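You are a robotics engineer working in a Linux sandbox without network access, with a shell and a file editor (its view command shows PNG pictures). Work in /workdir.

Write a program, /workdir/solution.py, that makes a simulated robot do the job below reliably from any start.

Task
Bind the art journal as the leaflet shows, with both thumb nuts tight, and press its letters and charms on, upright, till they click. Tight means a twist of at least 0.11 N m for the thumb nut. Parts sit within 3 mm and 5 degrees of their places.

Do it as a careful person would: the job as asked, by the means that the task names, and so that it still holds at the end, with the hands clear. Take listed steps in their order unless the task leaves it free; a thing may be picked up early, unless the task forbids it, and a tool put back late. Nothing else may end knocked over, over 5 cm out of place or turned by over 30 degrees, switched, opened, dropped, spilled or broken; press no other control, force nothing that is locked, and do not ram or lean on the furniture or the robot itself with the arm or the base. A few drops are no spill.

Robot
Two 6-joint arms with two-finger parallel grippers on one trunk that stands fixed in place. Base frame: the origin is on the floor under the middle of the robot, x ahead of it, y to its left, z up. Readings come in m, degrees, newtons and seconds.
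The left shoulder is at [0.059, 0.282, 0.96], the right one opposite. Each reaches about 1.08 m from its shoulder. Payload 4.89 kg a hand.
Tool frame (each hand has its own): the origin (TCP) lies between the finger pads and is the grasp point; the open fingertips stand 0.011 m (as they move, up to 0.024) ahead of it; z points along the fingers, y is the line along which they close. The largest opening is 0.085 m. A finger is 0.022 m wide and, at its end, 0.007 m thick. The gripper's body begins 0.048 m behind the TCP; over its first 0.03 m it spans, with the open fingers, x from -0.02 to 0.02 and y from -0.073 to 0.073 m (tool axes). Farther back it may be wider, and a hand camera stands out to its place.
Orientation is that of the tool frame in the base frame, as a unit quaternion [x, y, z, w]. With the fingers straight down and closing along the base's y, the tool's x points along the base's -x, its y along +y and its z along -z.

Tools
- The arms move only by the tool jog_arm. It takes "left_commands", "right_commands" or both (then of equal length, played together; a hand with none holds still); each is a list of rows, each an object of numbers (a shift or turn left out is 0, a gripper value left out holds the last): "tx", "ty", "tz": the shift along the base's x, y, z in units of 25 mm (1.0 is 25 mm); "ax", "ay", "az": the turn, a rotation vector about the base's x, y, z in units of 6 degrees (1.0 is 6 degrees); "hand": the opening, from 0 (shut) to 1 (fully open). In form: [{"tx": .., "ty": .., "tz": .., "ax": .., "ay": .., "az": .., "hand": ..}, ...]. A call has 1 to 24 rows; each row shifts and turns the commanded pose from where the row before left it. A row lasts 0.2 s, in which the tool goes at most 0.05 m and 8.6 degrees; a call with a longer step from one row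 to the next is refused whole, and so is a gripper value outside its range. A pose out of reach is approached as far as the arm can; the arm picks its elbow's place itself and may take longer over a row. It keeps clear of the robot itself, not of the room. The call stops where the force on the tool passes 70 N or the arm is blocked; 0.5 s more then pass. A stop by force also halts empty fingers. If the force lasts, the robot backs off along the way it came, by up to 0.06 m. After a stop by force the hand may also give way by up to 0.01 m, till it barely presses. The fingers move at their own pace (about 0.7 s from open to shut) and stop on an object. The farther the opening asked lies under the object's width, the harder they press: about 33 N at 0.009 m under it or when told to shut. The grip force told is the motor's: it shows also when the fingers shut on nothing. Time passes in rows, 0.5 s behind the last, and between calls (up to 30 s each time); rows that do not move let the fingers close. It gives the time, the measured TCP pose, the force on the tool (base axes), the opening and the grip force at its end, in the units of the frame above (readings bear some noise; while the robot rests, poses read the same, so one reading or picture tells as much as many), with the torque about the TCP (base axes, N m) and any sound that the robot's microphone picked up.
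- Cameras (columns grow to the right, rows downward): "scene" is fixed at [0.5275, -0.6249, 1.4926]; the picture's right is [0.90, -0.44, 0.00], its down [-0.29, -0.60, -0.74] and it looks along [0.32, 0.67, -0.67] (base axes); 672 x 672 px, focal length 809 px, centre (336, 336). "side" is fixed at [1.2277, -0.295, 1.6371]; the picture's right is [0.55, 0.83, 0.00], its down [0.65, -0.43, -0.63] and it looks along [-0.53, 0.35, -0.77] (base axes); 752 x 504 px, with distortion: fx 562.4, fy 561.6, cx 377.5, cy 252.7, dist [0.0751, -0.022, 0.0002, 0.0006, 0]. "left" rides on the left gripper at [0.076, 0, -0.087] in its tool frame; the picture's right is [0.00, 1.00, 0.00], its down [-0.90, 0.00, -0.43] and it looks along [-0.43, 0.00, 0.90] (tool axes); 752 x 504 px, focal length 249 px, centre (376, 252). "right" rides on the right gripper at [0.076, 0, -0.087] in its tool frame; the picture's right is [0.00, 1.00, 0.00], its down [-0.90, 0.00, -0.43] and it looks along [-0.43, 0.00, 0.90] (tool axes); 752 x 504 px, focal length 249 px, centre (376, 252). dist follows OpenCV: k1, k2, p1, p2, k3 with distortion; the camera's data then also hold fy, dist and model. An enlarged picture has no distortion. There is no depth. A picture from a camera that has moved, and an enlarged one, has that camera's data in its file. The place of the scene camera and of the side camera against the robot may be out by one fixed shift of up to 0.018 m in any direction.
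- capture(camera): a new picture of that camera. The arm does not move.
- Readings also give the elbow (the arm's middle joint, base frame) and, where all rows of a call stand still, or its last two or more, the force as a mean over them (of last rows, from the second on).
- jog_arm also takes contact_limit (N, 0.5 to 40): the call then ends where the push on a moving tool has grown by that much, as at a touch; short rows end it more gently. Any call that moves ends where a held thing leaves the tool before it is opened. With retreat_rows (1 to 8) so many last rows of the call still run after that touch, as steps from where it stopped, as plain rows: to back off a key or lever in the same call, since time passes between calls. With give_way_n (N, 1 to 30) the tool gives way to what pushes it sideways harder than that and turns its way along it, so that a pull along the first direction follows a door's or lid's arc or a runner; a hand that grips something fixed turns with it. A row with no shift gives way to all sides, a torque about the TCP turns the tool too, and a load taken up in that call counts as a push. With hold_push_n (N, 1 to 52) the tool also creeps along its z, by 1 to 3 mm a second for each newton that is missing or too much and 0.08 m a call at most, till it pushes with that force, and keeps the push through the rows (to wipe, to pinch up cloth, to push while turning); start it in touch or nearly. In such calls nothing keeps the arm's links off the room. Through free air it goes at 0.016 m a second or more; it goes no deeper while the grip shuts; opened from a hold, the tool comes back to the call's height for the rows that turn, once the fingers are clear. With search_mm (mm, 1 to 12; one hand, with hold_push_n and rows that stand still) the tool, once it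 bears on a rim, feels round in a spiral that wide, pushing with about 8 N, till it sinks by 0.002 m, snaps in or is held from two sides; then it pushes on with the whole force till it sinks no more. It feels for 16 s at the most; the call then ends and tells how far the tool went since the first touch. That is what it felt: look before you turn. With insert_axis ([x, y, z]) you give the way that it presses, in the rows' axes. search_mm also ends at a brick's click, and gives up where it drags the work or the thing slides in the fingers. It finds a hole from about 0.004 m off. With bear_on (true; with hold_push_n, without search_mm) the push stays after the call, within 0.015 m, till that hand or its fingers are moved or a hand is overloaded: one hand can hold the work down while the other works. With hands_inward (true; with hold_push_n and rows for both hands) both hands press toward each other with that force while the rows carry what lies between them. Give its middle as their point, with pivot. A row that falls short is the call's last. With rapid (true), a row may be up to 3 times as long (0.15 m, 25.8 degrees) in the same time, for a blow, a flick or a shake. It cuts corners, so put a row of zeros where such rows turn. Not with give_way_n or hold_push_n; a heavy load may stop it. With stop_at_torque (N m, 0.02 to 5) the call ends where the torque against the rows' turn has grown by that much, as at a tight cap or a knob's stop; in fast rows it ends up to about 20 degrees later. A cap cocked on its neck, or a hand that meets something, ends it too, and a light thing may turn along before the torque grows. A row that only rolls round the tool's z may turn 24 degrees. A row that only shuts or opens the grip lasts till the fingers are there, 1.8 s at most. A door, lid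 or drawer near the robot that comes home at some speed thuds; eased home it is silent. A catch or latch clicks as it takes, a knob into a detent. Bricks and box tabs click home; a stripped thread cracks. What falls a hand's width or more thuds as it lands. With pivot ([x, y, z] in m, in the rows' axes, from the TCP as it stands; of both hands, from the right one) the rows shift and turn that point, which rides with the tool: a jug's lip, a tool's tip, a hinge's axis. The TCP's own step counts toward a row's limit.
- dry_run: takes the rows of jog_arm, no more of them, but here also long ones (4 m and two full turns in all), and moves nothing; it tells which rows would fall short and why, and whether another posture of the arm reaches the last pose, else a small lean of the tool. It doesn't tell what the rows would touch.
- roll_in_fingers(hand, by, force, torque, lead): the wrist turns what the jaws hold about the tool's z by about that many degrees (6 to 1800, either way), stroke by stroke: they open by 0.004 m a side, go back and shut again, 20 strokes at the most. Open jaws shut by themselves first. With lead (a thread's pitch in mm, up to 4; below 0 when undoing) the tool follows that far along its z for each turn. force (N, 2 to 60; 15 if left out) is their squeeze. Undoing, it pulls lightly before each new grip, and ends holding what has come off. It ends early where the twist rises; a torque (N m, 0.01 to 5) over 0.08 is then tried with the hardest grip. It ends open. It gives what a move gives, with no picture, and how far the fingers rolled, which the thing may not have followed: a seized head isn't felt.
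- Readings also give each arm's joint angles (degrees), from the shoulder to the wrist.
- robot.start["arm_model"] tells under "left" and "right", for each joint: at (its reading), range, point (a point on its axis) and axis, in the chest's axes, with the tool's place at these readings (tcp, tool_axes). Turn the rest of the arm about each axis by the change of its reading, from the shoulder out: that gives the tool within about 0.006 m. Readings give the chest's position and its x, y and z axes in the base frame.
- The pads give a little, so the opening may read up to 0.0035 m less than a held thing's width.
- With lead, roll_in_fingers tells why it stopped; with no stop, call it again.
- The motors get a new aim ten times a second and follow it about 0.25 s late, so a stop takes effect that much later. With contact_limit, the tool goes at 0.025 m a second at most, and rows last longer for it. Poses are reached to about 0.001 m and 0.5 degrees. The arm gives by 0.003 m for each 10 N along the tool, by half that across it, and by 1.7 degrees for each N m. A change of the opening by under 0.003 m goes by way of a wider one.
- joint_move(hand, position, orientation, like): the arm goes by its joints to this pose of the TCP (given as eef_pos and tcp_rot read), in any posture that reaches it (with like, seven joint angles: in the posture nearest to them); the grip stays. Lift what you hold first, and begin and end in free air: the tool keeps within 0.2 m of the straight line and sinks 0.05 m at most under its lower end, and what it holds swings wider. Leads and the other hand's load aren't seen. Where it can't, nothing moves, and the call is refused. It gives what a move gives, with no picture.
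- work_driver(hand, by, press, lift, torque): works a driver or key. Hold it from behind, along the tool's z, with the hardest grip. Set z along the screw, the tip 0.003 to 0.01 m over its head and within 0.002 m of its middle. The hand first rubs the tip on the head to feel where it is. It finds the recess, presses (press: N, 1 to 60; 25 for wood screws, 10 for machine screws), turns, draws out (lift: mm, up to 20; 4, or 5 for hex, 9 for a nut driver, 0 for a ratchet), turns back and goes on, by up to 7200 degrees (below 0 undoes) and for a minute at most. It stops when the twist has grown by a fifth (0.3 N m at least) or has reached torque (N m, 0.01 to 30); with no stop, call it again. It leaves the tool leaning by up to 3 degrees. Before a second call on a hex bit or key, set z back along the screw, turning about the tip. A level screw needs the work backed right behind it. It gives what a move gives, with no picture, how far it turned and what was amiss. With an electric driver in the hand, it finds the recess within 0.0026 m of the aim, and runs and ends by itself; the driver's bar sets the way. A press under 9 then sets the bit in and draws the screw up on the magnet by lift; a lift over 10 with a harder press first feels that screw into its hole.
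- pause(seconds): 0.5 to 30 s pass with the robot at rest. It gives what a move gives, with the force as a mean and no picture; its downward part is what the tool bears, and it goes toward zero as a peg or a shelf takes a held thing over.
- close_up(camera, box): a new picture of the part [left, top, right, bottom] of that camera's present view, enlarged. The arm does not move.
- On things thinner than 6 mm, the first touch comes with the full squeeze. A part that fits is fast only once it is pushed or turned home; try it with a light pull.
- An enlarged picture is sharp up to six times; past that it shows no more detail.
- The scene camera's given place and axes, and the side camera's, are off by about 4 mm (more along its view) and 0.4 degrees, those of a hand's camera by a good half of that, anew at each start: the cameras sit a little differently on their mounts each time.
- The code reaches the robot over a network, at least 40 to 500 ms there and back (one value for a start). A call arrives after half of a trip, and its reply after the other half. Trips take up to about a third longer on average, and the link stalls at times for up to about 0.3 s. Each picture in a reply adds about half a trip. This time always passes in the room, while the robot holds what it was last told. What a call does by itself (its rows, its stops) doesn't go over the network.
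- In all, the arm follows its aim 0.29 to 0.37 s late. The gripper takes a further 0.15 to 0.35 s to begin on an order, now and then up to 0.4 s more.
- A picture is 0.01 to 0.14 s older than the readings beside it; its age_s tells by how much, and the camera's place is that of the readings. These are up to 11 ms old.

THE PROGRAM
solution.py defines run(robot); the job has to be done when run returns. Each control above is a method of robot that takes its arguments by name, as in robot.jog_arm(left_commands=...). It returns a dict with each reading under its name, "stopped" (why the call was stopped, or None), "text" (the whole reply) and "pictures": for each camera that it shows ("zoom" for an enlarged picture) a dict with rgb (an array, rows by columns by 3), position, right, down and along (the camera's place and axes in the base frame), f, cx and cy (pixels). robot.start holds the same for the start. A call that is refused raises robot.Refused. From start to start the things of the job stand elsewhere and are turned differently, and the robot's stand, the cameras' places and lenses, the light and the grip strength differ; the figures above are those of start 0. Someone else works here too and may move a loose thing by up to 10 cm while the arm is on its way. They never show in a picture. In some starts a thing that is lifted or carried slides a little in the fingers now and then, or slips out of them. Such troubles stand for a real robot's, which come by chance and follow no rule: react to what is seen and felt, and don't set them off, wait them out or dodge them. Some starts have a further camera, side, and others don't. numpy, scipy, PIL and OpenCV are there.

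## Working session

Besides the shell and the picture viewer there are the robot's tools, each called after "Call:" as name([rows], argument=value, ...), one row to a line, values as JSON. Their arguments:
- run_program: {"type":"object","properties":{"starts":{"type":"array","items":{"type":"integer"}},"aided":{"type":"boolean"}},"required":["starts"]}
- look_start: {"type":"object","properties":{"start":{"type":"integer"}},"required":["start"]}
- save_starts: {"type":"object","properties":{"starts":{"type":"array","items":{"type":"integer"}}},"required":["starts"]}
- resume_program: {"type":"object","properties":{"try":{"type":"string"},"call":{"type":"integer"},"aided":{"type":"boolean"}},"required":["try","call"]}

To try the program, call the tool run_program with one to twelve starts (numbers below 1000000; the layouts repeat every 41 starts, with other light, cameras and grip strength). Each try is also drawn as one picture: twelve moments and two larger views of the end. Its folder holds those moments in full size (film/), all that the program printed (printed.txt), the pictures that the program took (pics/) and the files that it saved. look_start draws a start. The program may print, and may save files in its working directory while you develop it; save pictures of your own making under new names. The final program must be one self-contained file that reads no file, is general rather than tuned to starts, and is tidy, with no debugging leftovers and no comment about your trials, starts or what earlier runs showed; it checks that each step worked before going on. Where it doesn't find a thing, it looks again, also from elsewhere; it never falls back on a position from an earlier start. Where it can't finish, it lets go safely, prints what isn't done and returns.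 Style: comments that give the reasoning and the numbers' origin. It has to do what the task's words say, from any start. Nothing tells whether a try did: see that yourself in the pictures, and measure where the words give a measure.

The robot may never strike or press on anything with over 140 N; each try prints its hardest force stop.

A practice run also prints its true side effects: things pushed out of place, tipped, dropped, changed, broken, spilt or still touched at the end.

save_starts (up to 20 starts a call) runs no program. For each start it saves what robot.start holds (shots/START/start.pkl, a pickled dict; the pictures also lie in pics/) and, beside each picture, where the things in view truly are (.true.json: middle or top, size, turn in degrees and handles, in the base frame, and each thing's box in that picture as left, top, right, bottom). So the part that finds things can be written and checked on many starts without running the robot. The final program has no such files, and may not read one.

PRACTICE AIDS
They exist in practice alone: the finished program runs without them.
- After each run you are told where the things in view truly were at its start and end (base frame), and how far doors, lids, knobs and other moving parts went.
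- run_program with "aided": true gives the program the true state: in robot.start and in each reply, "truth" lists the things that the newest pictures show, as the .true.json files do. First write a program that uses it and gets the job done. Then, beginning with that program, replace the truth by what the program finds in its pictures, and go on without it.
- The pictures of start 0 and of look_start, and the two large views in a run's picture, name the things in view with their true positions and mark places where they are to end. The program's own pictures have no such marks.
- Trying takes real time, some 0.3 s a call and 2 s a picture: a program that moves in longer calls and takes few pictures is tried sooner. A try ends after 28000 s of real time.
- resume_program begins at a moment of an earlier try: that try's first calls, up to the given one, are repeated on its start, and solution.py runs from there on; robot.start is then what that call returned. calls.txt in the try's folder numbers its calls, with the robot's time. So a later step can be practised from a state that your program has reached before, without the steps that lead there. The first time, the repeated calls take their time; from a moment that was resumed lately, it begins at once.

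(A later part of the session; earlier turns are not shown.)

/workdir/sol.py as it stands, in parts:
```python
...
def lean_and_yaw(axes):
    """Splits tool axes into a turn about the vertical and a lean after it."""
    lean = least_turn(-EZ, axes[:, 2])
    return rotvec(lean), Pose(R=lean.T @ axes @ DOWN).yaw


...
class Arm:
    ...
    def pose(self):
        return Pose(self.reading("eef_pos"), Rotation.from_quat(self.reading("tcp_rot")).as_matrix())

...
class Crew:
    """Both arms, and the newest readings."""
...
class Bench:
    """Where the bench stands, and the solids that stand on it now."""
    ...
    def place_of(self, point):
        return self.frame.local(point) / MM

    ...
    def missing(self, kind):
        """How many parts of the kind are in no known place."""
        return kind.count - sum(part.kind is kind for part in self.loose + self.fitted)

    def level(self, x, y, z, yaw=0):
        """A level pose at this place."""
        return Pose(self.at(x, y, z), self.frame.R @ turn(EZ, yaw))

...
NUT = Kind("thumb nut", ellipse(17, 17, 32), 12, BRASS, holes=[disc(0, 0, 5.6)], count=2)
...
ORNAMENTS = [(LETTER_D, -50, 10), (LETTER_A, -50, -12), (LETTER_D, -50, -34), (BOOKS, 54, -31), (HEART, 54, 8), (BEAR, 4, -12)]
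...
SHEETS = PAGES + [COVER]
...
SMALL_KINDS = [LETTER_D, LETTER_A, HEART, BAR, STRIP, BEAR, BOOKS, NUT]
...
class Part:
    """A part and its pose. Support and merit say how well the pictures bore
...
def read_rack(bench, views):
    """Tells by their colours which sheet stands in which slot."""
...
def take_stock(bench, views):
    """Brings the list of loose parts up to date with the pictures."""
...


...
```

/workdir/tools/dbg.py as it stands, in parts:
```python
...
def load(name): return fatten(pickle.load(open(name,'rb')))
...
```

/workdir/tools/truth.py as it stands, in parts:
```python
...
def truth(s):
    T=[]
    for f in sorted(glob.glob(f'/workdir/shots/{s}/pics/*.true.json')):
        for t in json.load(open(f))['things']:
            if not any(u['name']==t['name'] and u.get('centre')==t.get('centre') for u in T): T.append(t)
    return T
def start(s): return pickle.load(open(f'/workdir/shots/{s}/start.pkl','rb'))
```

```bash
    """How an arm can take a part. A direct grasp also serves to fit it."""

    def __init__(self, arm, part, tool, opening, load, direct, cost):
        self.arm, self.part, self.tool, self.opening = arm, part, tool, opening
        self.load, self.direct, self.cost = load, direct, cost


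def closing_lines(part):
    """The directions in which two sides of the part lie opposite."""
    axes = part.pose.R
    if not part.kind.round:
        return axes.T[int(part.kind.long):]
    level = unit(np.cross(axes[:, 2], EZ if part.pose.tilt > 3 else EX))
    return [turn(axes[:, 2], degrees) @ level for degrees in range(0, 180, 15)] + [axes[:, 2]]


def hand_turnings(part, most_lean):
    """Tool axes for gripping the part, each with the line that it closes on.
    The jaws follow a sloping line wholly, in part or not at all."""
    for line in closing_lines(part):
        slope = math.degrees(math.asin(np.clip(line[2], -1, 1)))
        slopes = {0.0} | {share * slope for share in (0.5, 1) if 3 < abs(share * slope) < 40}
        for kept, sign in itertools.product(slopes if abs(slope) < 60 else (), (1, -1)):
            y = sign * (unit(line * (1, 1, 0)) * math.cos(math.radians(kept)) + EZ * math.sin(math.radians(kept)))
            for lean in (0, 5, -5, 10, -10, 15, -15, 22, -22, 30, -30, 40, -40):
                if abs(lean) <= most_lean:
                    z = turn(y, lean) @ unit(y * y[2] - EZ)
                    yield np.c_[np.cross(y, z), y, z], sign * line


def between_pads(points):
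    return points[np.abs(points[:, 0]) <= PAD_HALF_WIDTH]


def as_gripped(part, tool, line):
    """The part, with its pose in the tool frame, once the jaws have shut on
    it. They centre it, and square it up unless it lies far askew."""
    pose = tool.inverse() @ part.pose
    if angle_between(line, tool.R[:, 1]) < 16:
        pose = Pose(pose.p, least_turn(line @ tool.R, EY) @ pose.R)
    across = between_pads(pose(part.kind.skin))[:, 1]
    return part.at(pose.shifted(-EY * (across.max() + across.min()) / 2))


def set_down_tilt(load, most_lean=40):
    """How far from level the load will be at best when it is set down."""
    lean = angle_between(load.pose.R[:, 2], -EZ)
    return max(0, (min(lean, 180 - lean) if load.kind.plain else lean) - most_lean)


def serves(arm, load, opening, seats, solids):
    """The seat, of those given, in which the arm can best put the load."""
    tools = [(seat @ load.pose.inverse(), seat) for seat in seats]
    for tool, seat in sorted(tools, key=lambda pair: abs(lean_and_yaw(pair[0].R)[1])):
        if (min(arm.slack(tool), arm.slack(tool.shifted(0.04 * EZ))) > 4 * MM
                and clearance(hand_spheres(round(opening / MM)), [tool], solids)[0] > 0.7 * MM):
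            return seat
    return None


def sink_jaws(part, axes, aside, gap, solids, headroom):
    """How deep the jaws can go round the part. Gives the tool's pose, the
    opening and the share of the part's sides that the pads reach, or None.
    The fingertips keep the headroom, if any, over the part's underside."""
    skin = between_pads((part.pose(part.kind.skin) - part.pose.p) @ axes - aside * EX)
    if not len(skin):
        return None
    low, high = skin[:, 1].min(), skin[:, 1].max()
    sides = [skin[np.abs(skin[:, 1] - edge) < 1.2 * MM, 2] for edge in (low, high)]
    middle = part.pose.p + axes @ [aside, (low + high) / 2, 0]
    deepest = max(side.max() for side in sides) + MM
    if headroom is not None:
        up = part.pose.R[:, 2] @ axes
        corner = (middle - part.pose.p) @ part.pose.R[:, 2] - PAD_HALF_WIDTH * abs(up[0])
        deepest = min(deepest, (corner + part.kind.size[2] / 2 - headroom) / max(-up[2], 0.1))
    depths = np.arange(deepest, max(side.min() for side in sides) + MM, -0.5 * MM)[:30]
    if not len(depths):
        return None
    width, opening = high - low, high - low + 2 * gap
    tools = [Pose(middle + axes[:, 2] * (depth - fingertip(width)), axes) for depth in depths]
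    spheres = hand_spheres(round(opening / MM))
    free = clearance(np.vstack([spheres, hand_spheres(round(width / MM))]), tools, solids) > 0.2 * MM
    if not free.any():
        return None
    depth, tool = depths[free.argmax()], tools[free.argmax()]
    way_in = [tool.shifted(-back * axes[:, 2]) for back in np.linspace(3 * MM, APPROACH, 10)]
    if clearance(spheres, way_in, solids).min() < 0.2 * MM:
        return None
    return tool, opening, min(np.clip((depth - side) / (1.5 * MM), 0, 1).mean() for side in sides)


def best_grasp(crew, bench, part, seats=(), without=(), roomy=False):
    """The grasp that costs least in awkwardness, or None. With seats for the
    part, direct grasps come first. Roomy asks for an easy grasp only."""
    kind = part.kind
    around = bench.solids(part, *without)
    solids = [solid for solid in around if solid.distance(part.pose.p) < 0.3]
    options = []
    for axes, line in hand_turnings(part, 15 if roomy else 40):
        load = as_gripped(part, Pose(part.pose.p, axes), line)
        skew, lean_on_part = angle_between(line, axes[:, 1]), angle_between(load.pose.R[:, 2], -EZ)
        cost = 0.1 * abs(lean_and_yaw(axes)[1]) + 0.5 * angle_between(axes[:, 2], -EZ) + 0.8 * skew
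        asides = (0, 18, -18, 36, -36, 60, -60) if kind.long else (0, 3, -3, 6, -6)
        for arm, aside, gap in itertools.product((crew.left, crew.right), asides, (5,) if roomy else (5, 2.5)):
            more = cost + 8 * (arm is crew.right) + abs(aside) * (0.4 if kind.long else 2) + 4 * (5 - gap)
            if seats and skew < 13 and lean_on_part < 33 and abs(aside) < 20:
                options.append((more + 0.6 * lean_on_part, True, arm, axes, line, aside * MM, gap * MM))
            options.append((more + 70 + set_down_tilt(load), False, arm, axes, line, aside * MM, gap * MM))
    best = None
    for cost, direct, arm, axes, line, aside, gap in sorted(options, key=lambda option: option[0]):
        if best and cost >= best.cost:
            break
        rough = Pose(part.pose.p + axes @ [aside, 0, -0.02], axes)
        if min(arm.slack(rough), arm.slack(rough.shifted(0.04 * EZ))) < 5 * MM:
            continue
        # Strips are let go above their seat; the rest are held till they sit.
        sunk = sink_jaws(part, axes, aside, gap, solids, 2 * MM if direct and not kind.long else None)
        if sunk is None or sunk[2] < 0.35:
            continue
        tool, opening, bite = sunk
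        load = as_gripped(part, tool, line)
        cost += 60 * max(0, 0.7 - bite) + 50 * sum(
            np.linalg.norm(tool.p - failed.p) < 8 * MM and abs(axes[:, 1] @ failed.R[:, 1]) > 0.95
            for failed in bench.failed_grasps)
        if (not best or cost < best.cost) and (not direct or serves(arm, load, opening - gap, seats, around)):
            best = Grasp(arm, part, tool, opening, load, direct, cost)
            if roomy:
                break
    return best


def lying_on(bench, part):
    """The loose parts that would be lifted with this one."""
    lifts = [Pose(EZ * height * MM) for height in (3, 5, 8, 12, 16, 20)]
    return [other for other in bench.loose if other is not part and other.pose.p[2] > part.pose.p[2] - 8 * MM
            and clearance(part.spheres(), lifts, other.boxes()).min() < -1.2 * MM]
E
cat > src/65_handling.py <<'E'
# ======================================================================
# Picking up, setting down and dragging
# ======================================================================

def confirm(arm, bench, part):
    """The part as it shows to the hand that is about to take it."""
    view, solids = arm.look(part.surroundings()), bench.solids(part)
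    # One picture tells little of height and tilt, so those are mostly kept.
    seen = measure(part.kind, part.pose, [Scan(view, solids)], solids, (3, 3, 0.7, 1.5, 1.5, 4), Pose(R=part.pose.R.T))
    if seen.support < 0.4 or seen.merit < 0.12 or np.linalg.norm(seen.pose.p - part.pose.p) > 4 * MM:
        raise Mishap(f"the {part.kind.name} is not where it was seen", part.pose.p)
    return seen


def pick_up(bench, grasp):
    arm, part, tool = grasp.arm, grasp.part, grasp.tool
    park(arm.other, bench)
    travel(arm, bench, tool.shifted(-APPROACH * tool.R[:, 2]), grasp.opening, rest=2)
    seen = confirm(arm, bench, part)
    tool, part.pose = seen.pose @ part.pose.inverse() @ tool, seen.pose
    bench.failed_grasps.append(tool)
    arm.move(tool.shifted(-0.025 * tool.R[:, 2]), tool, step=0.01, limit=4)
    if (tool.p - arm.pose.p) @ tool.R[:, 2] > 2 * MM:
        back_off(arm)
        raise Mishap(f"the fingers do not get round the {part.kind.name}", part.pose.p)
    # The jaws centre the part; along them it stays where it lay.
    short = arm.pose.local(tool.p) * (1, 0, 1)
    arm.grip(0)
    width = np.ptp(between_pads(grasp.load.pose(part.kind.skin))[:, 1])
    if not (-3.5 * MM < arm.opening - width < 2 * MM or not grasp.direct and arm.opening > 2 * MM):
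        arm.grip(grasp.opening)
        back_off(arm)
        raise Mishap(f"the jaws did not shut on the {part.kind.name} as they should", part.pose.p)
    bench.loose.remove(part)
    arm.load = grasp.load.at(grasp.load.pose.shifted(short))
    if arm.opening < width - 3.5 * MM:
        # It lay askew and has tipped on edge between the pads.
        face = arm.load.pose.R[:, 2]
        arm.load.pose = Pose(arm.load.pose.p, least_turn(face, EY * np.sign(face[1])) @ arm.load.pose.R)
    if not arm.move(arm.pose.shifted(0.025 * EZ), step=0.01, limit=12):
        raise Mishap(f"the {part.kind.name} is caught on something", part.pose.p)
    bench.failed_grasps.pop()


def back_off(arm, distance=APPROACH):
    arm.move(arm.pose.shifted(-distance * arm.pose.R[:, 2]), step=0.015)


def free_places(bench, kind, yaw):
    """Poses for the part to lie flat in, each with a cost that is lower for
    more room round it, nearer the robot and on the mat."""
    places = [(x, y, 0) for x in range(-70, 41, 10) for y in range(-130, 390, 10)]
    places += [(x, y, TABLE_TOP) for x in range(-70, 41, 10) for y in range(450, 491, 10)]
    places = np.array(places, float)
    outline = np.c_[kind.skin[::len(kind.skin) // 40, :2], np.full(len(kind.skin[::len(kind.skin) // 40]), 3 * MM)]
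    points = bench.frame(places[:, None] * MM + outline @ turn(EZ, yaw).T)
    obstacles = [solid for solid in bench.solids() if solid.name not in ("table", "mat")]
    room = np.min([solid.distance(points).min(1) for solid in obstacles], axis=0) / MM
    spans = bench.place_of(points)
    fits = (room > 4) & (np.abs(spans[..., 0]).max(1) < MAT_SIZE[0] / 2 - 2) & (
        np.abs(spans[..., 1] - MAT_SIZE[1] / 2).min(1) > np.where(places[:, 2] < 0, 20, 5))
    costs = 2 * np.maximum(30 - room, 0) + 0.15 * np.abs(places[:, 0] + 30) + 15 * (places[:, 2] < 0)
    return [(cost, bench.level(x, y, z + kind.size[2] / MM / 2, yaw)) for cost, (x, y, z) in zip(costs[fits], places[fits])]


def set_down(arm, bench):
    """Lays the load in a free place, as nearly flat as the hand can lean."""
    load, solids = arm.load, bench.solids()
    opening = min(arm.opening + 10 * MM, FULL_OPENING)
    spheres, options = arm.spheres(arm.opening, opening), []
    for yaw in range(0, 360, 45):
        places = sorted(free_places(bench, load.kind, yaw), key=lambda place: place[0])
        for flip, most_lean in itertools.product((0, 180) if load.kind.plain else (0,), (45, 35, 22, 10)):
            axes = bench.frame.R @ turn(EZ, yaw) @ turn(EX, flip) @ load.pose.R.T
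            lean = angle_between(axes[:, 2], -EZ)
            tilt = max(0, lean - most_lean)
            axes = turn(np.cross(axes[:, 2] + 0.01 * axes[:, 0], -EZ), tilt) @ axes
            # Either the part or the fingers come down on the ground first.
            underside = -(load.spheres()[:, :3] @ axes[2]).min()
            lowest = (spheres[:, 3] - spheres[:, :3] @ axes[2]).max()
            cost = tilt + 0.3 * (lean - tilt) + 0.1 * abs(lean_and_yaw(axes)[1]) + 3 * (lowest - underside) / MM
            for more, place in places[:150:3]:
                point = place.p - (axes @ load.pose.p) * (1, 1, 0) + EZ * (lowest - load.kind.size[2] / 2)
                options.append((cost + more + 30 * np.linalg.norm(point - arm.pose.p), Pose(point, axes), place))
    for _, tool, place in sorted(options, key=lambda option: option[0]):
        ways = [tool.shifted(EZ * up - tool.R[:, 2] * back) for up, back in ((0.004, 0), (0.02, 0), (0.004, 0.02), (0, APPROACH))]
        if min(map(arm.slack, ways)) > 6 * MM and clearance(spheres, ways, solids).min() > 3 * MM:
            break
    else:
        raise Trouble(f"there is no room to set the {load.kind.name} down")
    travel(arm, bench, tool.shifted(0.02 * EZ))
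    arm.move(tool.shifted(-3 * MM * EZ), step=0.005, limit=3)
    arm.release(opening)
    back_off(arm)
    bench.loose.append(load.at(place))
    return place.p


def drag(crew, bench, part):
    """Draws a part that the jaws cannot get round to a place where they can,
    with the shut fingers pressing on it. Gives that place."""
    solids, body = bench.solids(part), part.spheres()
    touching = min(0, clearance(body, [Pose()], solids)[0]) - 0.7 * MM
    length = unit(part.pose.R[:, 0] * (1, 1, 0))
    # It must not near the table's edge by more than is safe.
    brink = min(bench.place_of(part.pose.p)[0] - 1, TABLE_FRONT + 12)
    ways = [unit(way * (1, 1, 0)) for axes in (bench.frame.R, turn(EZ, part.pose.yaw))
            for way in (axes @ turn(EZ, degrees) @ EX for degrees in range(0, 360, 45))]
    for distance, way in itertools.product((0.02, 0.035, 0.06, 0.1, 0.15, 0.22, 0.3, 0.38), ways):
        moved = part.at(part.pose.shifted(distance * way))
        shifts = [Pose(way * along) for along in np.arange(2 * MM, distance + MM, 4 * MM)]
        if (bench.place_of(moved.pose.p)[0] < brink or clearance(body, shifts, solids).min() < touching
                or not best_grasp(crew, bench, moved, without=[part], roomy=True)):
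            continue
        # Drawn by its leading end, a long part follows straight.
        middle = part.pose.p + length * (length @ way) * max(0, part.kind.size[0] / 2 - 0.02)
        downhill = part.pose.R[:, 2] * (1, 1, 0)
        middle = middle + unit(downhill) * min(6 * MM, 0.02 * np.linalg.norm(downhill))
        for lean, yaw, arm in itertools.product((0, 10, 20, 30), (0, 180), (crew.left, crew.right)):
            axes = turn(np.cross(EZ, unit(arm.shoulder - middle)), lean) @ hand_axes(part.pose.yaw + yaw)
            tools = [Pose(middle + EZ * up - axes[:, 2] * fingertip(0), axes) for up in np.arange(0, 0.03, 0.5 * MM)]
            tool = tools[np.argmax(clearance(hand_spheres(0), tools, part.boxes()) > 0)]
            path = [tool.shifted(shift.p) for shift in [Pose()] + shifts]
            if min(map(arm.slack, path)) > 6 * MM and clearance(hand_spheres(0), path, solids).min() > 0:
                park(arm.other, bench)
                travel(arm, bench, tool.shifted(0.03 * EZ), opening=0, rest=2)
                seen = confirm(arm, bench, part)
                arm.move(tool.shifted(seen.pose.p - part.pose.p - 5 * MM * EZ), step=0.005, limit=4)
                arm.jog([{}] * 5, hold_push_n=6)
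                # Slowly at first, so that the fingers follow as it slips off what it leans on.
                arm.jog(arm.rows_through([arm.pose.shifted(0.016 * way)], 0.0015), hold_push_n=6)
                arm.jog(arm.rows_through([arm.pose.shifted((distance - 0.012) * way)], 0.01), hold_push_n=6)
                arm.move(arm.pose.shifted(0.04 * EZ))
                part.pose = moved.pose
                return moved.pose.p
    return None


def look_round(crew, bench, point, radius=0.11):
    take_stock(bench, views_round(crew, bench, point, radius))


def restage(crew, bench, grasp):
    """Moves a part to a free place, where it lies better."""
    pick_up(bench, grasp)
    look_round(crew, bench, set_down(grasp.arm, bench), 0.04 + grasp.part.kind.size.max() / 2.5)


def free_up(crew, bench, part):
    """Makes one move towards getting a grasp on a part that has none."""
    above = lying_on(bench, part)
    near = sorted((other for other in bench.loose if other is not part and other.kind in SMALL_KINDS),
                  key=lambda other: clearance(part.spheres(), [Pose()], other.boxes())[0])[:3]
    for other in above + near:
        if other in above or best_grasp(crew, bench, part, without=[other], roomy=True):
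            grasp = None if part in lying_on(bench, other) and other not in above else best_grasp(crew, bench, other)
            if grasp:
                return restage(crew, bench, grasp)
    for other in above + [part] + near:
        point = drag(crew, bench, other)
        if point is not None:
            return look_round(crew, bench, point)
    raise Mishap(f"there is no way to take hold of the {part.kind.name}", part.pose.p)


def fetch(crew, bench, kind, seats):
    """Gets a part of the kind into a hand, held so that it can be put into
    one of the seats. Gives that hand's arm."""
    for _ in range(8):
        look_for(crew, bench, kind)
        # The ones that lie flattest and were seen best are the likeliest to do.
        parts = sorted(bench.lying(kind), key=lambda part: part.pose.tilt - 30 * part.support)
        grasps = []
        for part in parts:
            if not lying_on(bench, part) and not any(grasp.direct and grasp.cost < 35 for grasp in grasps):
                grasps += filter(None, [best_grasp(crew, bench, part, seats)])
        if not grasps:
            free_up(crew, bench, parts[0])
            continue
        grasp = min(grasps, key=lambda grasp: grasp.cost)
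        if not grasp.direct:
            restage(crew, bench, grasp)
            continue
        pick_up(bench, grasp)
        return grasp.arm
    raise Trouble(f"the {kind.name} cannot be got into a hand the right way up")
E
cat > src/70_fitting.py <<'E'
# ======================================================================
# Putting a held part into its seat
# ======================================================================

def held(arm):
    """The load, with its pose in the base frame."""
    return arm.load.at(arm.pose @ arm.load.pose)


def measure_load(arm, bench, views):
    """Sees how the load sits in the fingers; it may have slid or turned
    between the pads. Gives how far (m) any of it is from where it was thought."""
    kind, before = arm.load.kind, held(arm)
    solids = bench.solids()
    scans = [Scan(view, solids) for view in views]
    pads = arm.load.pose.inverse() @ Pose(EZ * 0.015)
    # A single picture hardly tells a shift along its line of sight.
    leeway = (3, 0.4, 0.7, 0.4, 1.5, 0.4) if len(views) == 1 and kind not in SHEETS else (4, 1, 4, 1, 5, 1)
    part = measure(kind, before.pose, scans, solids, leeway, pads)
    starts = [before.pose @ pads @ Pose(np.array([x, 0, z]) * MM, turn(EY, degrees)) @ pads.inverse()
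              for x, z, degrees in itertools.product((-5, 0, 5), (-4, 0, 4, 8), range(-20, 21, 4))]
    for pose in climb(kind, scans, starts, 3, 0.4, np.array([1, 0.1, 1, 0.1, 1, 0.1]), pads)[:2]:
        other = measure(kind, pose, scans, solids, (4, 0.6, 4, 0.6, 5, 0.6), pads)
        if other.rank > part.rank + 0.06:
            part = other
    if part.support < 0.3:
        raise Mishap(f"the {kind.name} does not show in the fingers", before.pose.p)
    arm.load = part.at(arm.pose.inverse() @ part.pose)
    return np.linalg.norm(part.pose(kind.probes) - before.pose(kind.probes), axis=1).max()


def watch_load(arm, bench, closely):
    """Measures the load with the cameras that see it; closely, with both."""
    part, views = held(arm), []
    if closely or part.kind in SHEETS:
        eye = bench.at(5, 35, 310) if part.kind in SHEETS else part.pose.p + bench.frame.R @ [-0.1, -0.17 * arm.side, 0.13]
        views.append(view_from(arm.other, bench, part.surroundings(0.012), eye))
    if closely or part.kind not in SHEETS:
        views.append(arm.look(part.surroundings(0.012)))
    return measure_load(arm, bench, views)


def align(arm, pose, about):
    """Brings the load to the pose. The arm's aim turns in half degrees, so
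    straight moves then centre the point that matters."""
    arm.move(pose @ arm.load.pose.inverse(), step=0.02, rest=2)
    for _ in range(2):
        miss = (pose(about) - held(arm).pose(about)) * (1, 1, 0)
        if np.abs(miss).max() > 0.62 * MM:
            arm.move(arm.pose.shifted(miss), rest=2)


def engage(arm, bench, mouth, depth, about=np.zeros(3), force=3):
    """Lowers the load onto its posts or its stud, which it meets in the pose
    mouth, by up to depth. Where it stands on them instead, it looks again and
    tries a millimetre to each side."""
    hover = mouth.shifted(6 * MM * EZ)
    travel(arm, bench, hover @ arm.load.pose.inverse(), rest=2)
    sides = [(0, 0)] * 3 + [(1, 0), (-1, 0), (0, 1), (0, -1), (0, 0), (1, 1), (-1, -1), (1, -1), (-1, 1), (2, 0), (-2, 0)]
    for attempt, side in enumerate(sides):
        if side == (0, 0):
            if watch_load(arm, bench, attempt > 1) > 3 * MM and attempt < 2 and arm.load.kind not in SHEETS:
                watch_load(arm, bench, True)
            tool = hover @ arm.load.pose.inverse()
            if arm.slack(tool) < 2 * MM or clearance(hand_spheres(round(arm.opening / MM)), [tool], bench.solids())[0] < MM:
                raise Mishap(f"the {arm.load.kind.name} has turned too far in the fingers", hover.p)
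        align(arm, mouth.shifted(np.r_[side, 3] * MM), about)
        heard = len(arm.crew.sounds)
        arm.move(arm.pose.shifted(-(depth + 3 * MM) * EZ), step=0.003, limit=force)
        if "snap" in "".join(arm.crew.sounds[heard:]) or (mouth(about) - held(arm).pose(about))[2] > min(0.55 * depth, 4 * MM):
            return
        arm.move(arm.pose.shifted(EZ * (hover(about) - held(arm).pose(about))[2]), rest=1)
    raise Mishap(f"the {arm.load.kind.name} does not go on", hover.p)


def lower(arm, bench, opening, tool):
    """Goes down from the pose as far as the opened fingers will have room."""
    drops = np.arange(0, 60) * MM
    room = clearance(hand_spheres(round(opening / MM)), [tool.shifted(-drop * EZ) for drop in drops],
                     [solid for solid in bench.solids() if solid.name != "post"])
    return arm.move(tool.shifted(-drops[max(0, np.argmax(np.r_[room, 0] < 2 * MM) - 1)] * EZ), step=0.005, limit=5)


# ======================================================================
# Pages, cover, strips and bar
# ======================================================================

SPINE = np.array([0, POSTS[0][1], 0]) * MM


def take_sheet(crew, bench, sheet):
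    """The right hand grips the sheet by its near edge and lifts it out of the rack."""
    arm, kind = crew.right, sheet.kind
    # The hand comes in nearly level, high enough for its body to clear the
    # table's edge. On a page it grips the picture panel too.
    axes = turn(EX, 90) @ hand_axes(0, 74)
    panel = 0 if kind is COVER else 4 * MM
    tip = np.array([kind.overlap - kind.size[0] / 2, -24 * MM, panel / 2])
    in_sheet = Pose(tip - axes[:, 2] * fingertip(kind.size[2] + panel), axes)
    park(crew.left, bench)
    travel(arm, bench, sheet.pose @ in_sheet @ Pose(-APPROACH * EZ), opening=0.022, rest=2)
    view, solids = arm.look(sheet.surroundings()), bench.solids(sheet)
    if measure(kind, sheet.pose, [Scan(view, solids)], solids, (2, 1, 2, 1, 1, 1)).support < 0.2:
        raise Mishap(f"the {kind.name} is not in its slot", sheet.pose.p)
    if not arm.move(sheet.pose @ in_sheet, limit=6, step=0.01):
        back_off(arm)
        raise Mishap(f"the fingers do not get round the {kind.name}", sheet.pose.p)
    arm.grip(0)
    if not -3.5 * MM < arm.opening - kind.size[2] - panel < 2 * MM:
        arm.grip(0.022)
        back_off(arm)
        raise Mishap(f"the jaws did not shut on the {kind.name} as they should", sheet.pose.p)
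    bench.loose.remove(sheet)
    arm.load = sheet.at(in_sheet.inverse())
    arm.move(arm.pose.shifted(0.03 * EZ), arm.pose.shifted(0.14 * EZ), step=0.02)
    return arm


def bind_sheet(crew, bench, kind):
    """Threads a page or the cover onto the posts."""
    arm = crew.right
    if not arm.load:
        take_sheet(crew, bench, bench.lying(kind)[0])
    half = kind.size[2] / MM / 2
    engage(arm, bench, bench.level(0, 0, POST_TIP + half), 5 * MM, SPINE, force=4)
    # With its spine dipped it goes farther down the posts before the lower
    # finger meets the stack. It slides down the rest when it is let go.
    hinge = Pose(held(arm).pose(SPINE), bench.frame.R)
    lower(arm, bench, 0.014, hinge @ Pose(R=turn(EX, -6)) @ hinge.inverse() @ arm.pose)
    sheet = held(arm)
    arm.release(0.014)
    arm.move(arm.pose.shifted(-APPROACH * arm.pose.R[:, 2]), step=0.012)
    top = bench.stack_top + (0 if kind is PAGES[0] else STRIP.size[2] / MM) + 2 * half
    seat = bench.level(0, 0, top - half)
    view, solids = crew.left.look(sheet.at(seat).surroundings(0.012)), bench.solids()
    seen = measure(kind, seat, [Scan(view, solids)], solids, (2, 2, 4, 3, 1, 1))
    if seen.support < 0.35 or np.abs((seen.pose(SPINE) - seat(SPINE))[:2]).max() > 2.5 * MM:
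        raise Mishap(f"the {kind.name} is not on the posts", seat.p)
    bench.fitted.append(sheet.at(seat))
    bench.stack_top, bench.on_top = top, sheet.at(seat).boxes()[1:]


def lay_strip(crew, bench, kind):
    """Threads a spacer strip or the spine bar onto the posts and pats it down."""
    half = kind.size[2] / MM / 2
    seats = [bench.level(0, POSTS[0][1], POST_TIP - 9 + half, yaw) for yaw in (0, 180)]
    arm = fetch(crew, bench, kind, seats)
    opening = arm.opening + 6 * MM
    seat = serves(arm, arm.load, arm.opening, seats, bench.solids()) or seats[0]
    engage(arm, bench, seat.shifted(9 * MM * EZ), 8 * MM)
    lower(arm, bench, opening, arm.pose)
    if watch_load(arm, bench, False) > 5 * MM:
        arm.move(arm.pose.shifted(EZ * (bench.at(0, 0, POST_TIP + 15) - held(arm).pose.p)[2]), step=0.01)
        raise Mishap(f"the {kind.name} stands on a post", seat.p)
    strip = arm.load.at(bench.level(0, POSTS[0][1], bench.stack_top + half))
    arm.release(opening)
    bench.fitted.append(strip)
    # The shut fingertips, pressed on its middle, tell how high the stack is.
    axes = arm.pose.R
    touch = Pose(strip.pose.p + EZ * (half * MM + PAD_HALF_WIDTH * abs(axes[2, 0])) - axes[:, 2] * fingertip(0), axes)
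    arm.move(arm.pose.shifted(0.022 * EZ))
    arm.move(touch.shifted(0.015 * EZ), opening=0, rest=3)
    arm.move(touch.shifted(-4 * MM * EZ), step=0.005, limit=8)
    proud = (arm.pose.p - touch.p)[2]
    arm.move(arm.pose.shifted(EZ * (bench.at(0, 0, POST_TIP + 35) - arm.pose.p)[2]))
    bench.on_top += strip.boxes()
    if abs(proud) > 2.5 * MM:
        raise Trouble(f"the {kind.name} lies {proud / MM:.0f} mm off its height")


# ======================================================================
# Thumb nuts
# ======================================================================

NUT_PITCH = 0.8 * MM
NUT_SINKS = 2.8         # mm that a nut drops over a post's tip before its thread bears
TIGHT = 0.17            # N m; the task asks for 0.11


def stroke_range(arm, bench, tip):
    """The least lean with which the hand can go far round a nut, and the
    first and last yaw of such a stroke; None if there is no such lean."""
    solids = [solid for solid in bench.solids() if np.linalg.norm((solid.pose.p - tip)[:2]) > 5 * MM]
    for lean in (0, 6, 10, 14, 18, 24):
        yaws = arm.unwound(Pose(tip, DOWN))[1] + np.arange(200, -201, -10)
        tools = [stroke_pose(tip, lean, yaw) for yaw in yaws]
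        free = clearance(hand_spheres(27), tools, solids) > 1.5 * MM
        free &= [arm.slack(tool) > 3 * MM and abs(arm.unwound(tool)[1] - yaw) < 5 for tool, yaw in zip(tools, yaws)]
        runs = [list(run) for ok, run in itertools.groupby(range(len(yaws)), lambda k: free[k]) if ok]
        run = max(runs, key=len, default=[])
        if len(run) > 9:
            return lean, yaws[run[0]], yaws[run[-1]]
    return None


def stroke_pose(tip, lean, yaw):
    """The tool on an upright nut, the fingertips' lower corner at the height of tip."""
    axes = hand_axes(yaw, lean)
    return Pose(tip + EZ * PAD_HALF_WIDTH * math.sin(math.radians(lean)) - axes[:, 2] * fingertip(NUT.size[0]), axes)


def swing(arm, axis, degrees, step):
    """Rows that turn the hand about the upright line through a point."""
    count = max(1, math.ceil(abs(degrees) / step))
    places = [axis + turn(EZ, degrees * k / count) @ (arm.pose.p - axis) for k in range(count + 1)]
    return [dict(zip(("tx", "ty", "tz", "az"), np.r_[(b - a) / ROW_SHIFT, degrees / count / ROW_TURN].tolist()))
            for a, b in zip(places, places[1:])]


def screw_nut(crew, bench, post):
    """Sets a thumb nut on the post and turns it down till it is tight."""
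    half = NUT.size[2] / MM / 2
    bar_top = bench.stack_top + BAR.size[2] / MM
    seats = [bench.level(*post, POST_TIP + half, yaw) for yaw in range(0, 360, 30)]
    arm = fetch(crew, bench, NUT, seats)
    engage(arm, bench, serves(arm, arm.load, arm.opening, seats, bench.solids()) or seats[0], (NUT_SINKS + 1.5) * MM)
    nut = arm.load.at(bench.level(*post, bar_top + half))
    axis = nut.pose.p
    arm.jog(swing(arm, axis, -40, 8), hold_push_n=3)
    arm.release(0.027)
    bench.fitted.append(nut)
    bench.on_top += nut.boxes()
    tip = bench.at(*post, bar_top + 3)
    lean, first, last = stroke_range(arm, bench, tip)
    turned, due = 40, (POST_TIP - NUT_SINKS - bar_top) * MM / NUT_PITCH * 360
    while turned < 1.6 * due:
        start = stroke_pose(tip, lean, first)
        arm.move(start, step=0.02, rest=1)
        miss = tip - arm.pose(EZ * fingertip(NUT.size[0]))
        arm.grip(0)
        step = 6 if turned + first - last > due - 300 else 8 if lean else 20
        ran = arm.jog(swing(arm, axis, last - first, step), hold_push_n=3, stop_at_torque=TIGHT)
        turned += first - arm.unwound(arm.pose)[1]
        if not ran:
            arm.jog([{}] * 3, hold_push_n=3)
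            break
        arm.grip(0.027)
    arm.grip(0.027)
    arm.move(arm.pose.shifted(0.04 * EZ))


# ======================================================================
# Letters and charms
# ======================================================================

def measure_cover(crew, bench):
    """The cover's pose; its holes leave it some play on the posts."""
    cover = next(part for part in bench.fitted if part.kind is COVER)
    park(crew.right, bench)
    views = [view_from(crew.left, bench, cover.surroundings(0.012), bench.at(*eye)) for eye in ((-20, 60, 290), (-120, -60, 260))]
    solids = [solid for solid in bench.solids() if solid.name != COVER.name and solid.name != "stack"]
    fit = fit_edges(COVER.edges, cover.pose, views, (2, 1.3, 0.9, 0.7), (1, 1, 2, 2, 1, 1), solids)
    if fit.support > 0.4:
        cover.pose = fit.pose
    return cover


def press_ornament(crew, bench, cover, kind, x, y):
    """Presses a letter or a charm onto its stud till it clicks."""
    seat = cover.pose @ Pose([x * MM, y * MM, (COVER.size[2] + kind.size[2]) / 2])
    arm = fetch(crew, bench, kind, [seat])
    heard = len(crew.sounds)
    engage(arm, bench, seat.shifted(4 * MM * EZ), 5 * MM, force=5)
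    for force in (10, 20):
        if "snap" not in "".join(crew.sounds[heard:]):
            arm.jog([{}] * 6, hold_push_n=force)
    if "snap" not in "".join(crew.sounds[heard:]):
        arm.move(arm.pose.shifted(0.02 * EZ), step=0.01)
        raise Mishap(f"the {kind.name} does not click", seat.p)
    ornament = arm.load.at(seat)
    arm.release(arm.opening + 5 * MM)
    bench.fitted.append(ornament)
    bench.on_top += ornament.boxes()
    back_off(arm, 0.03)
E
cat > src/80_job.py <<'E'
# ======================================================================
# The job
# ======================================================================

def clear_the_way(crew, bench):
    """Moves out the parts that the finished stack would shut in."""
    finished = Bench(bench.frame)
    finished.stack_top, finished.rack_unseen = POST_TIP, False
    for _ in range(6):
        finished.loose = [part for part in bench.loose if part.kind in SHEETS]
        near = [part for part in bench.loose if part.kind in SMALL_KINDS
                and clearance(part.spheres(), [Pose()], bench.jig())[0] < 0.025]
        shut_in = [part for part in near if not best_grasp(crew, finished, part, roomy=True)]
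        if not shut_in:
            return
        grasp = None if lying_on(bench, shut_in[0]) else best_grasp(crew, bench, shut_in[0])
        if grasp:
            restage(crew, bench, grasp)
        else:
            free_up(crew, bench, shut_in[0])


def recover(crew, bench, mishap):
    """Frees the hands and sees how things lie where the mishap was."""
    points = [mishap.point]
    for arm in (crew.left, crew.right):
        if arm.load and arm.load.kind not in SHEETS:
            points.append(set_down(arm, bench))
    if not crew.right.load:
        for point in points:
            look_round(crew, bench, np.r_[point[:2], bench.frame.p[2] + 0.01], 0.14)


def persist(crew, bench, step, *details):
    """Does a step of the job, beginning it anew after each mishap."""
    mishap = None
    for _ in range(8):
        try:
            if mishap:
                recover(crew, bench, mishap)
            return step(crew, bench, *details)
        except Mishap as latest:
            print(f"Trying again: {latest}.")
            mishap = latest
    raise Trouble(str(mishap))


def bind_journal(crew, bench):
    persist(crew, bench, clear_the_way)
    for sheet, strip in zip(SHEETS, [STRIP] * len(PAGES) + [BAR]):
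        persist(crew, bench, bind_sheet, sheet)
        persist(crew, bench, lay_strip, strip)
    for post in POSTS:
        persist(crew, bench, screw_nut, post)
    cover = persist(crew, bench, measure_cover)
    for ornament in ORNAMENTS:
        persist(crew, bench, press_ornament, cover, *ornament)


def run(robot):
    crew = Crew(robot)
    bench = survey(crew)
    try:
        bind_journal(crew, bench)
        print("The journal is bound and its letters and charms are on.")
    except Trouble as trouble:
        print(f"Stopped: {trouble}.")
    for arm in (crew.left, crew.right):
        park(arm, bench)
E
python3 - <<'E'
import sys; sys.path[:0]=['/workdir/tools']
from ed import edit
edit('src/10_core.py',('from scipy.sparse import coo','from scipy.optimize import linear_sum_assignment\nfrom scipy.sparse import coo'))
edit('src/48_finder.py',('def showing(scans, points, most=4):','def showing(scans, points, share=0.3):'),
(('    return [scan for share, scan in sorted(zip(shares','\n\n\ndef likely'),'''    return [scan for shown, scan in sorted(zip(shares, scans), key=lambda pair: np.linalg.norm(
        pair[1].view.pose.p - points.mean(0)) / (0.5 + pair[0])) if shown > share][:4]'''),
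('which most of the points show, the sharpest first.','which that share of the points shows: the four sharpest.'))
E
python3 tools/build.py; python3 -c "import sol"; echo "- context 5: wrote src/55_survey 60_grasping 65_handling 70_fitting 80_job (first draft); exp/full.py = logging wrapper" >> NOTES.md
```

```text
(no output)
```

```bash
cd /workdir; cat > tools/fake.py <<'E'
import sys,time,os,pickle; sys.path[:0]=['/workdir','/workdir/tools']
from sol import *; from dbg import *; import truth, sol
class R:
    def __init__(s,st): s.start=st
def crew(s): return Crew(R(truth.start(s%41)))
KINDS={k.name:k for k in SMALL_KINDS+SHEETS}
def world(s):
    V=load(f'/workdir/runs/014_start{s}/V.pkl'); b=Bench(V['frame']); f=f'/tmp/w{s}.pkl'
    if os.path.exists(f):
        b.rack_unseen=False; b.loose=[Part(KINDS[n],*r) for n,*r in pickle.load(open(f,'rb'))]
    else:
        read_rack(b,V['rack']); take_stock(b,V['survey'])
        pickle.dump([(p.kind.name,p.pose,p.support,p.merit) for p in b.loose],open(f,'wb'))
    return crew(s),b
def seats(b,k):
    if k.long: return [b.level(0,44,76,y) for y in (0,180)]
    if k is NUT: return [b.level(40,44,89.5,y) for y in range(0,360,30)]
    return [b.level(x,y,73) for kk,x,y in ORNAMENTS if kk is k][:1]
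def desc(b,g):
    if g is None: return 'NONE'
    l,y=lean_and_yaw(g.tool.R)
    return f"{g.arm.name[0]} {'D' if g.direct else 'restage'} c{g.cost:.0f} yaw{y:.0f} lean{np.degrees(np.linalg.norm(l)):.0f} o{g.opening*1000:.0f} in{(g.load.pose.p*1000).round(1)}"
def pdesc(b,p): return f"{p.kind.name} {b.place_of(p.pose.p).round(1)} y{p.pose.yaw:.0f} t{p.pose.tilt:.0f} s{p.support:.2f} m{p.merit:.2f}"
E
cat > /tmp/g.py <<'E'
import sys; sys.path[:0]=['/workdir/tools']
from fake import *
for s in map(int,sys.argv[1:]):
    t=time.time(); c,b=world(s); print('==',s,f'{time.time()-t:.1f}s',[p.kind.name[:3] for p in b.loose[:6]],[k.name for k in SMALL_KINDS if b.missing(k)])
    for p in b.loose[6:]:
        t=time.time(); g=best_grasp(c,b,p,seats(b,p.kind)); on=[o.kind.name for o in lying_on(b,p)]
        if g is None or g.cost>25 or on: print('  ',pdesc(b,p),'->',desc(b,g),on or '',f'{time.time()-t:.1f}s')
E
python3 /tmp/g.py 0 1 2 3 4 5 6 7 8 9 10 11
```

```text
== 0 10.1s ['gre', 'fro', 'pin', 'pur', 'yel', 'blu'] []
   letter D [-96.8  43.4   5. ] y-131 t0 s0.84 m0.52 -> l D c63 yaw-41 lean15 o27 in[-6.   0.  25.5]  3.1s
   spacer strip [120.6 371.   -6.4] y97 t0 s0.81 m0.79 -> l restage c102 yaw-83 lean0 o28 in[-60.   -0.   22.2]  0.9s
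== 1 8.9s ['gre', 'fro', 'pin', 'pur', 'yel', 'blu'] []
   letter A [  3.4 281.5   5.2] y-174 t0 s0.79 m0.51 -> NONE  3.7s
   heart charm [-22.6 362.1   5.2] y-168 t0 s0.84 m0.61 -> l D c49 yaw-60 lean15 o32 in[-6.  -0.  23.8]  5.0s
   spacer strip [ 67.3 257.5  10.9] y92 t3 s0.74 m0.74 -> l D c48 yaw-88 lean10 o28 in[18.  -0.  28.4]  0.5s
   spacer strip [114.1 414.   -1.6] y163 t35 s0.89 m0.71 -> l restage c107 yaw-17 lean0 o27 in[18.  -0.1 18.2]  0.6s
   bear charm [ 73.2 215.2   4.6] y0 t0 s0.49 m0.60 -> l D c10 yaw-90 lean0 o60 in[ 0.   0.  17.7] ['spacer strip'] 0.1s
   thumb nut [ 90.3 -34.9   3.7] y-38 t6 s0.69 m0.49 -> l D c40 yaw-6 lean7 o27 in[ 6.   0.  25.4]  8.7s
== 2 8.2s ['gre', 'fro', 'pin', 'pur', 'yel', 'blu'] []
   spacer strip [117.4 381.8  -6.8] y89 t0 s0.78 m0.81 -> l restage c114 yaw89 lean0 o23 in[60.   0.  22.7]  1.4s
== 3 9.1s ['gre', 'fro', 'pin', 'pur', 'yel', 'blu'] []
   spine bar [-45.7 -97.2   2.1] y0 t0 s0.90 m0.80 -> l restage c99 yaw0 lean0 o28 in[-60.   -0.   22.7]  2.1s
   spacer strip [-114.  109.   -7.] y90 t0 s0.85 m0.78 -> NONE  3.4s
   bear charm [ 73.8 215.3   5.2] y1 t0 s0.58 m0.55 -> NONE ['spacer strip', 'spacer strip'] 3.9s
== 4 8.2s ['gre', 'fro', 'pin', 'pur', 'yel', 'blu'] []
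   letter A [ 27.3 -74.4   4.8] y-131 t0 s0.95 m0.53 -> NONE  8.6s
== 5 8.3s ['gre', 'fro', 'pin', 'pur', 'yel', 'blu'] []
   heart charm [-94.1 -90.4   2.5] y87 t0 s0.92 m0.68 -> l D c33 yaw45 lean10 o32 in[ 0.   0.  23.9]  8.1s
   spacer strip [105.2 323.8  -6.1] y91 t83 s0.82 m0.51 -> NONE  3.7s
   books charm [ -48.4 -124.4    0.9] y-147 t0 s0.86 m0.47 -> l restage c105 yaw123 lean5 o30 in[ 0.   0.  24.7]  5.3s
   thumb nut [-112.4  -26.3    0.9] y68 t42 s0.74 m0.78 -> NONE ['thumb nut'] 73.0s
   thumb nut [-112.4  -26.4    1. ] y87 t42 s0.72 m0.21 -> NONE ['thumb nut'] 77.5s
== 6 8.9s ['gre', 'fro', 'pin', 'pur', 'yel', 'blu'] []
   spacer strip [128.6 324.2  -7.3] y99 t0 s0.88 m0.82 -> l D c29 yaw-81 lean0 o28 in[18.   0.  23.7]  0.2s
   spacer strip [-114.2  420.8   -8.5] y90 t0 s0.88 m0.79 -> NONE  1.6s
   bear charm [ 73.9 215.7   4.6] y-1 t0 s0.58 m0.62 -> l D c10 yaw89 lean0 o60 in[ 0.   0.  17.7] ['spacer strip'] 0.1s
== 7 8.8s ['gre', 'fro', 'pin', 'pur', 'yel', 'blu'] []
   heart charm [-109.8  -43.3    2.1] y-131 t43 s0.83 m0.63 -> l D c27 yaw0 lean40 o32 in[-0.   0.  21.5]  0.6s
== 8 9.0s ['gre', 'fro', 'pin', 'pur', 'yel', 'blu'] []
== 9 8.5s ['gre', 'fro', 'pin', 'pur', 'yel', 'blu'] []
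   letter D [-81.9 419.1   1.7] y12 t38 s0.74 m0.49 -> l D c33 yaw-78 lean40 o32 in[-0.   0.  21.5]  0.2s
   spacer strip [117.7 387.9  -6.2] y97 t0 s0.78 m0.81 -> l restage c93 yaw-83 lean0 o28 in[-36.    0.   21.7]  0.6s
   spacer strip [ 94.  235.1   7.5] y166 t47 s0.81 m0.71 -> l restage c115 yaw-8 lean32 o28 in[18.   0.3 11.1]  0.1s
   bear charm [ 74.1 215.4   4.6] y-0 t0 s0.74 m0.55 -> l D c22 yaw90 lean0 o60 in[-6.   0.  17.7] ['spacer strip'] 0.2s
   books charm [-30.5 -77.    3.2] y106 t27 s0.60 m0.48 -> l restage c83 yaw-74 lean0 o37 in[ 0.   0.  20.7]  2.2s
== 10 8.9s ['gre', 'fro', 'pin', 'pur', 'yel', 'blu'] []
   letter D [120.9 316.   -3.6] y-129 t0 s0.91 m0.58 -> l D c26 yaw-39 lean0 o27 in[ 6. -0. 21.]  0.3s
   letter A [-28.2 160.1   5.7] y1 t0 s0.65 m0.39 -> l D c21 yaw-89 lean0 o32 in[ 6.  0. 21.] ['spacer strip'] 0.2s
   spacer strip [-24.9 175.    8.7] y4 t51 s0.95 m0.74 -> l restage c127 yaw4 lean0 o24 in[-36.   -0.1  16.8]  0.5s
   bear charm [ 73.  215.2   5.5] y0 t0 s0.47 m0.62 -> l D c10 yaw0 lean0 o50 in[ 0.   0.  21.3] ['spacer strip'] 0.1s
== 11 8.4s ['gre', 'fro', 'pin', 'pur', 'yel', 'blu'] []
   spine bar [  1.8 161.5  12.8] y73 t89 s0.73 m0.48 -> l restage c135 yaw73 lean0 o17 in[-18.    0.   14.2]  0.1s
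   spacer strip [117.6 317.2  -2.2] y92 t0 s0.66 m0.73 -> NONE  1.8s
   spacer strip [ 50.3 373.   10.7] y103 t6 s0.68 m0.70 -> l D c19 yaw-77 lean5 o28 in[-18.    0.   21.2] ['spacer strip'] 0.1s
```

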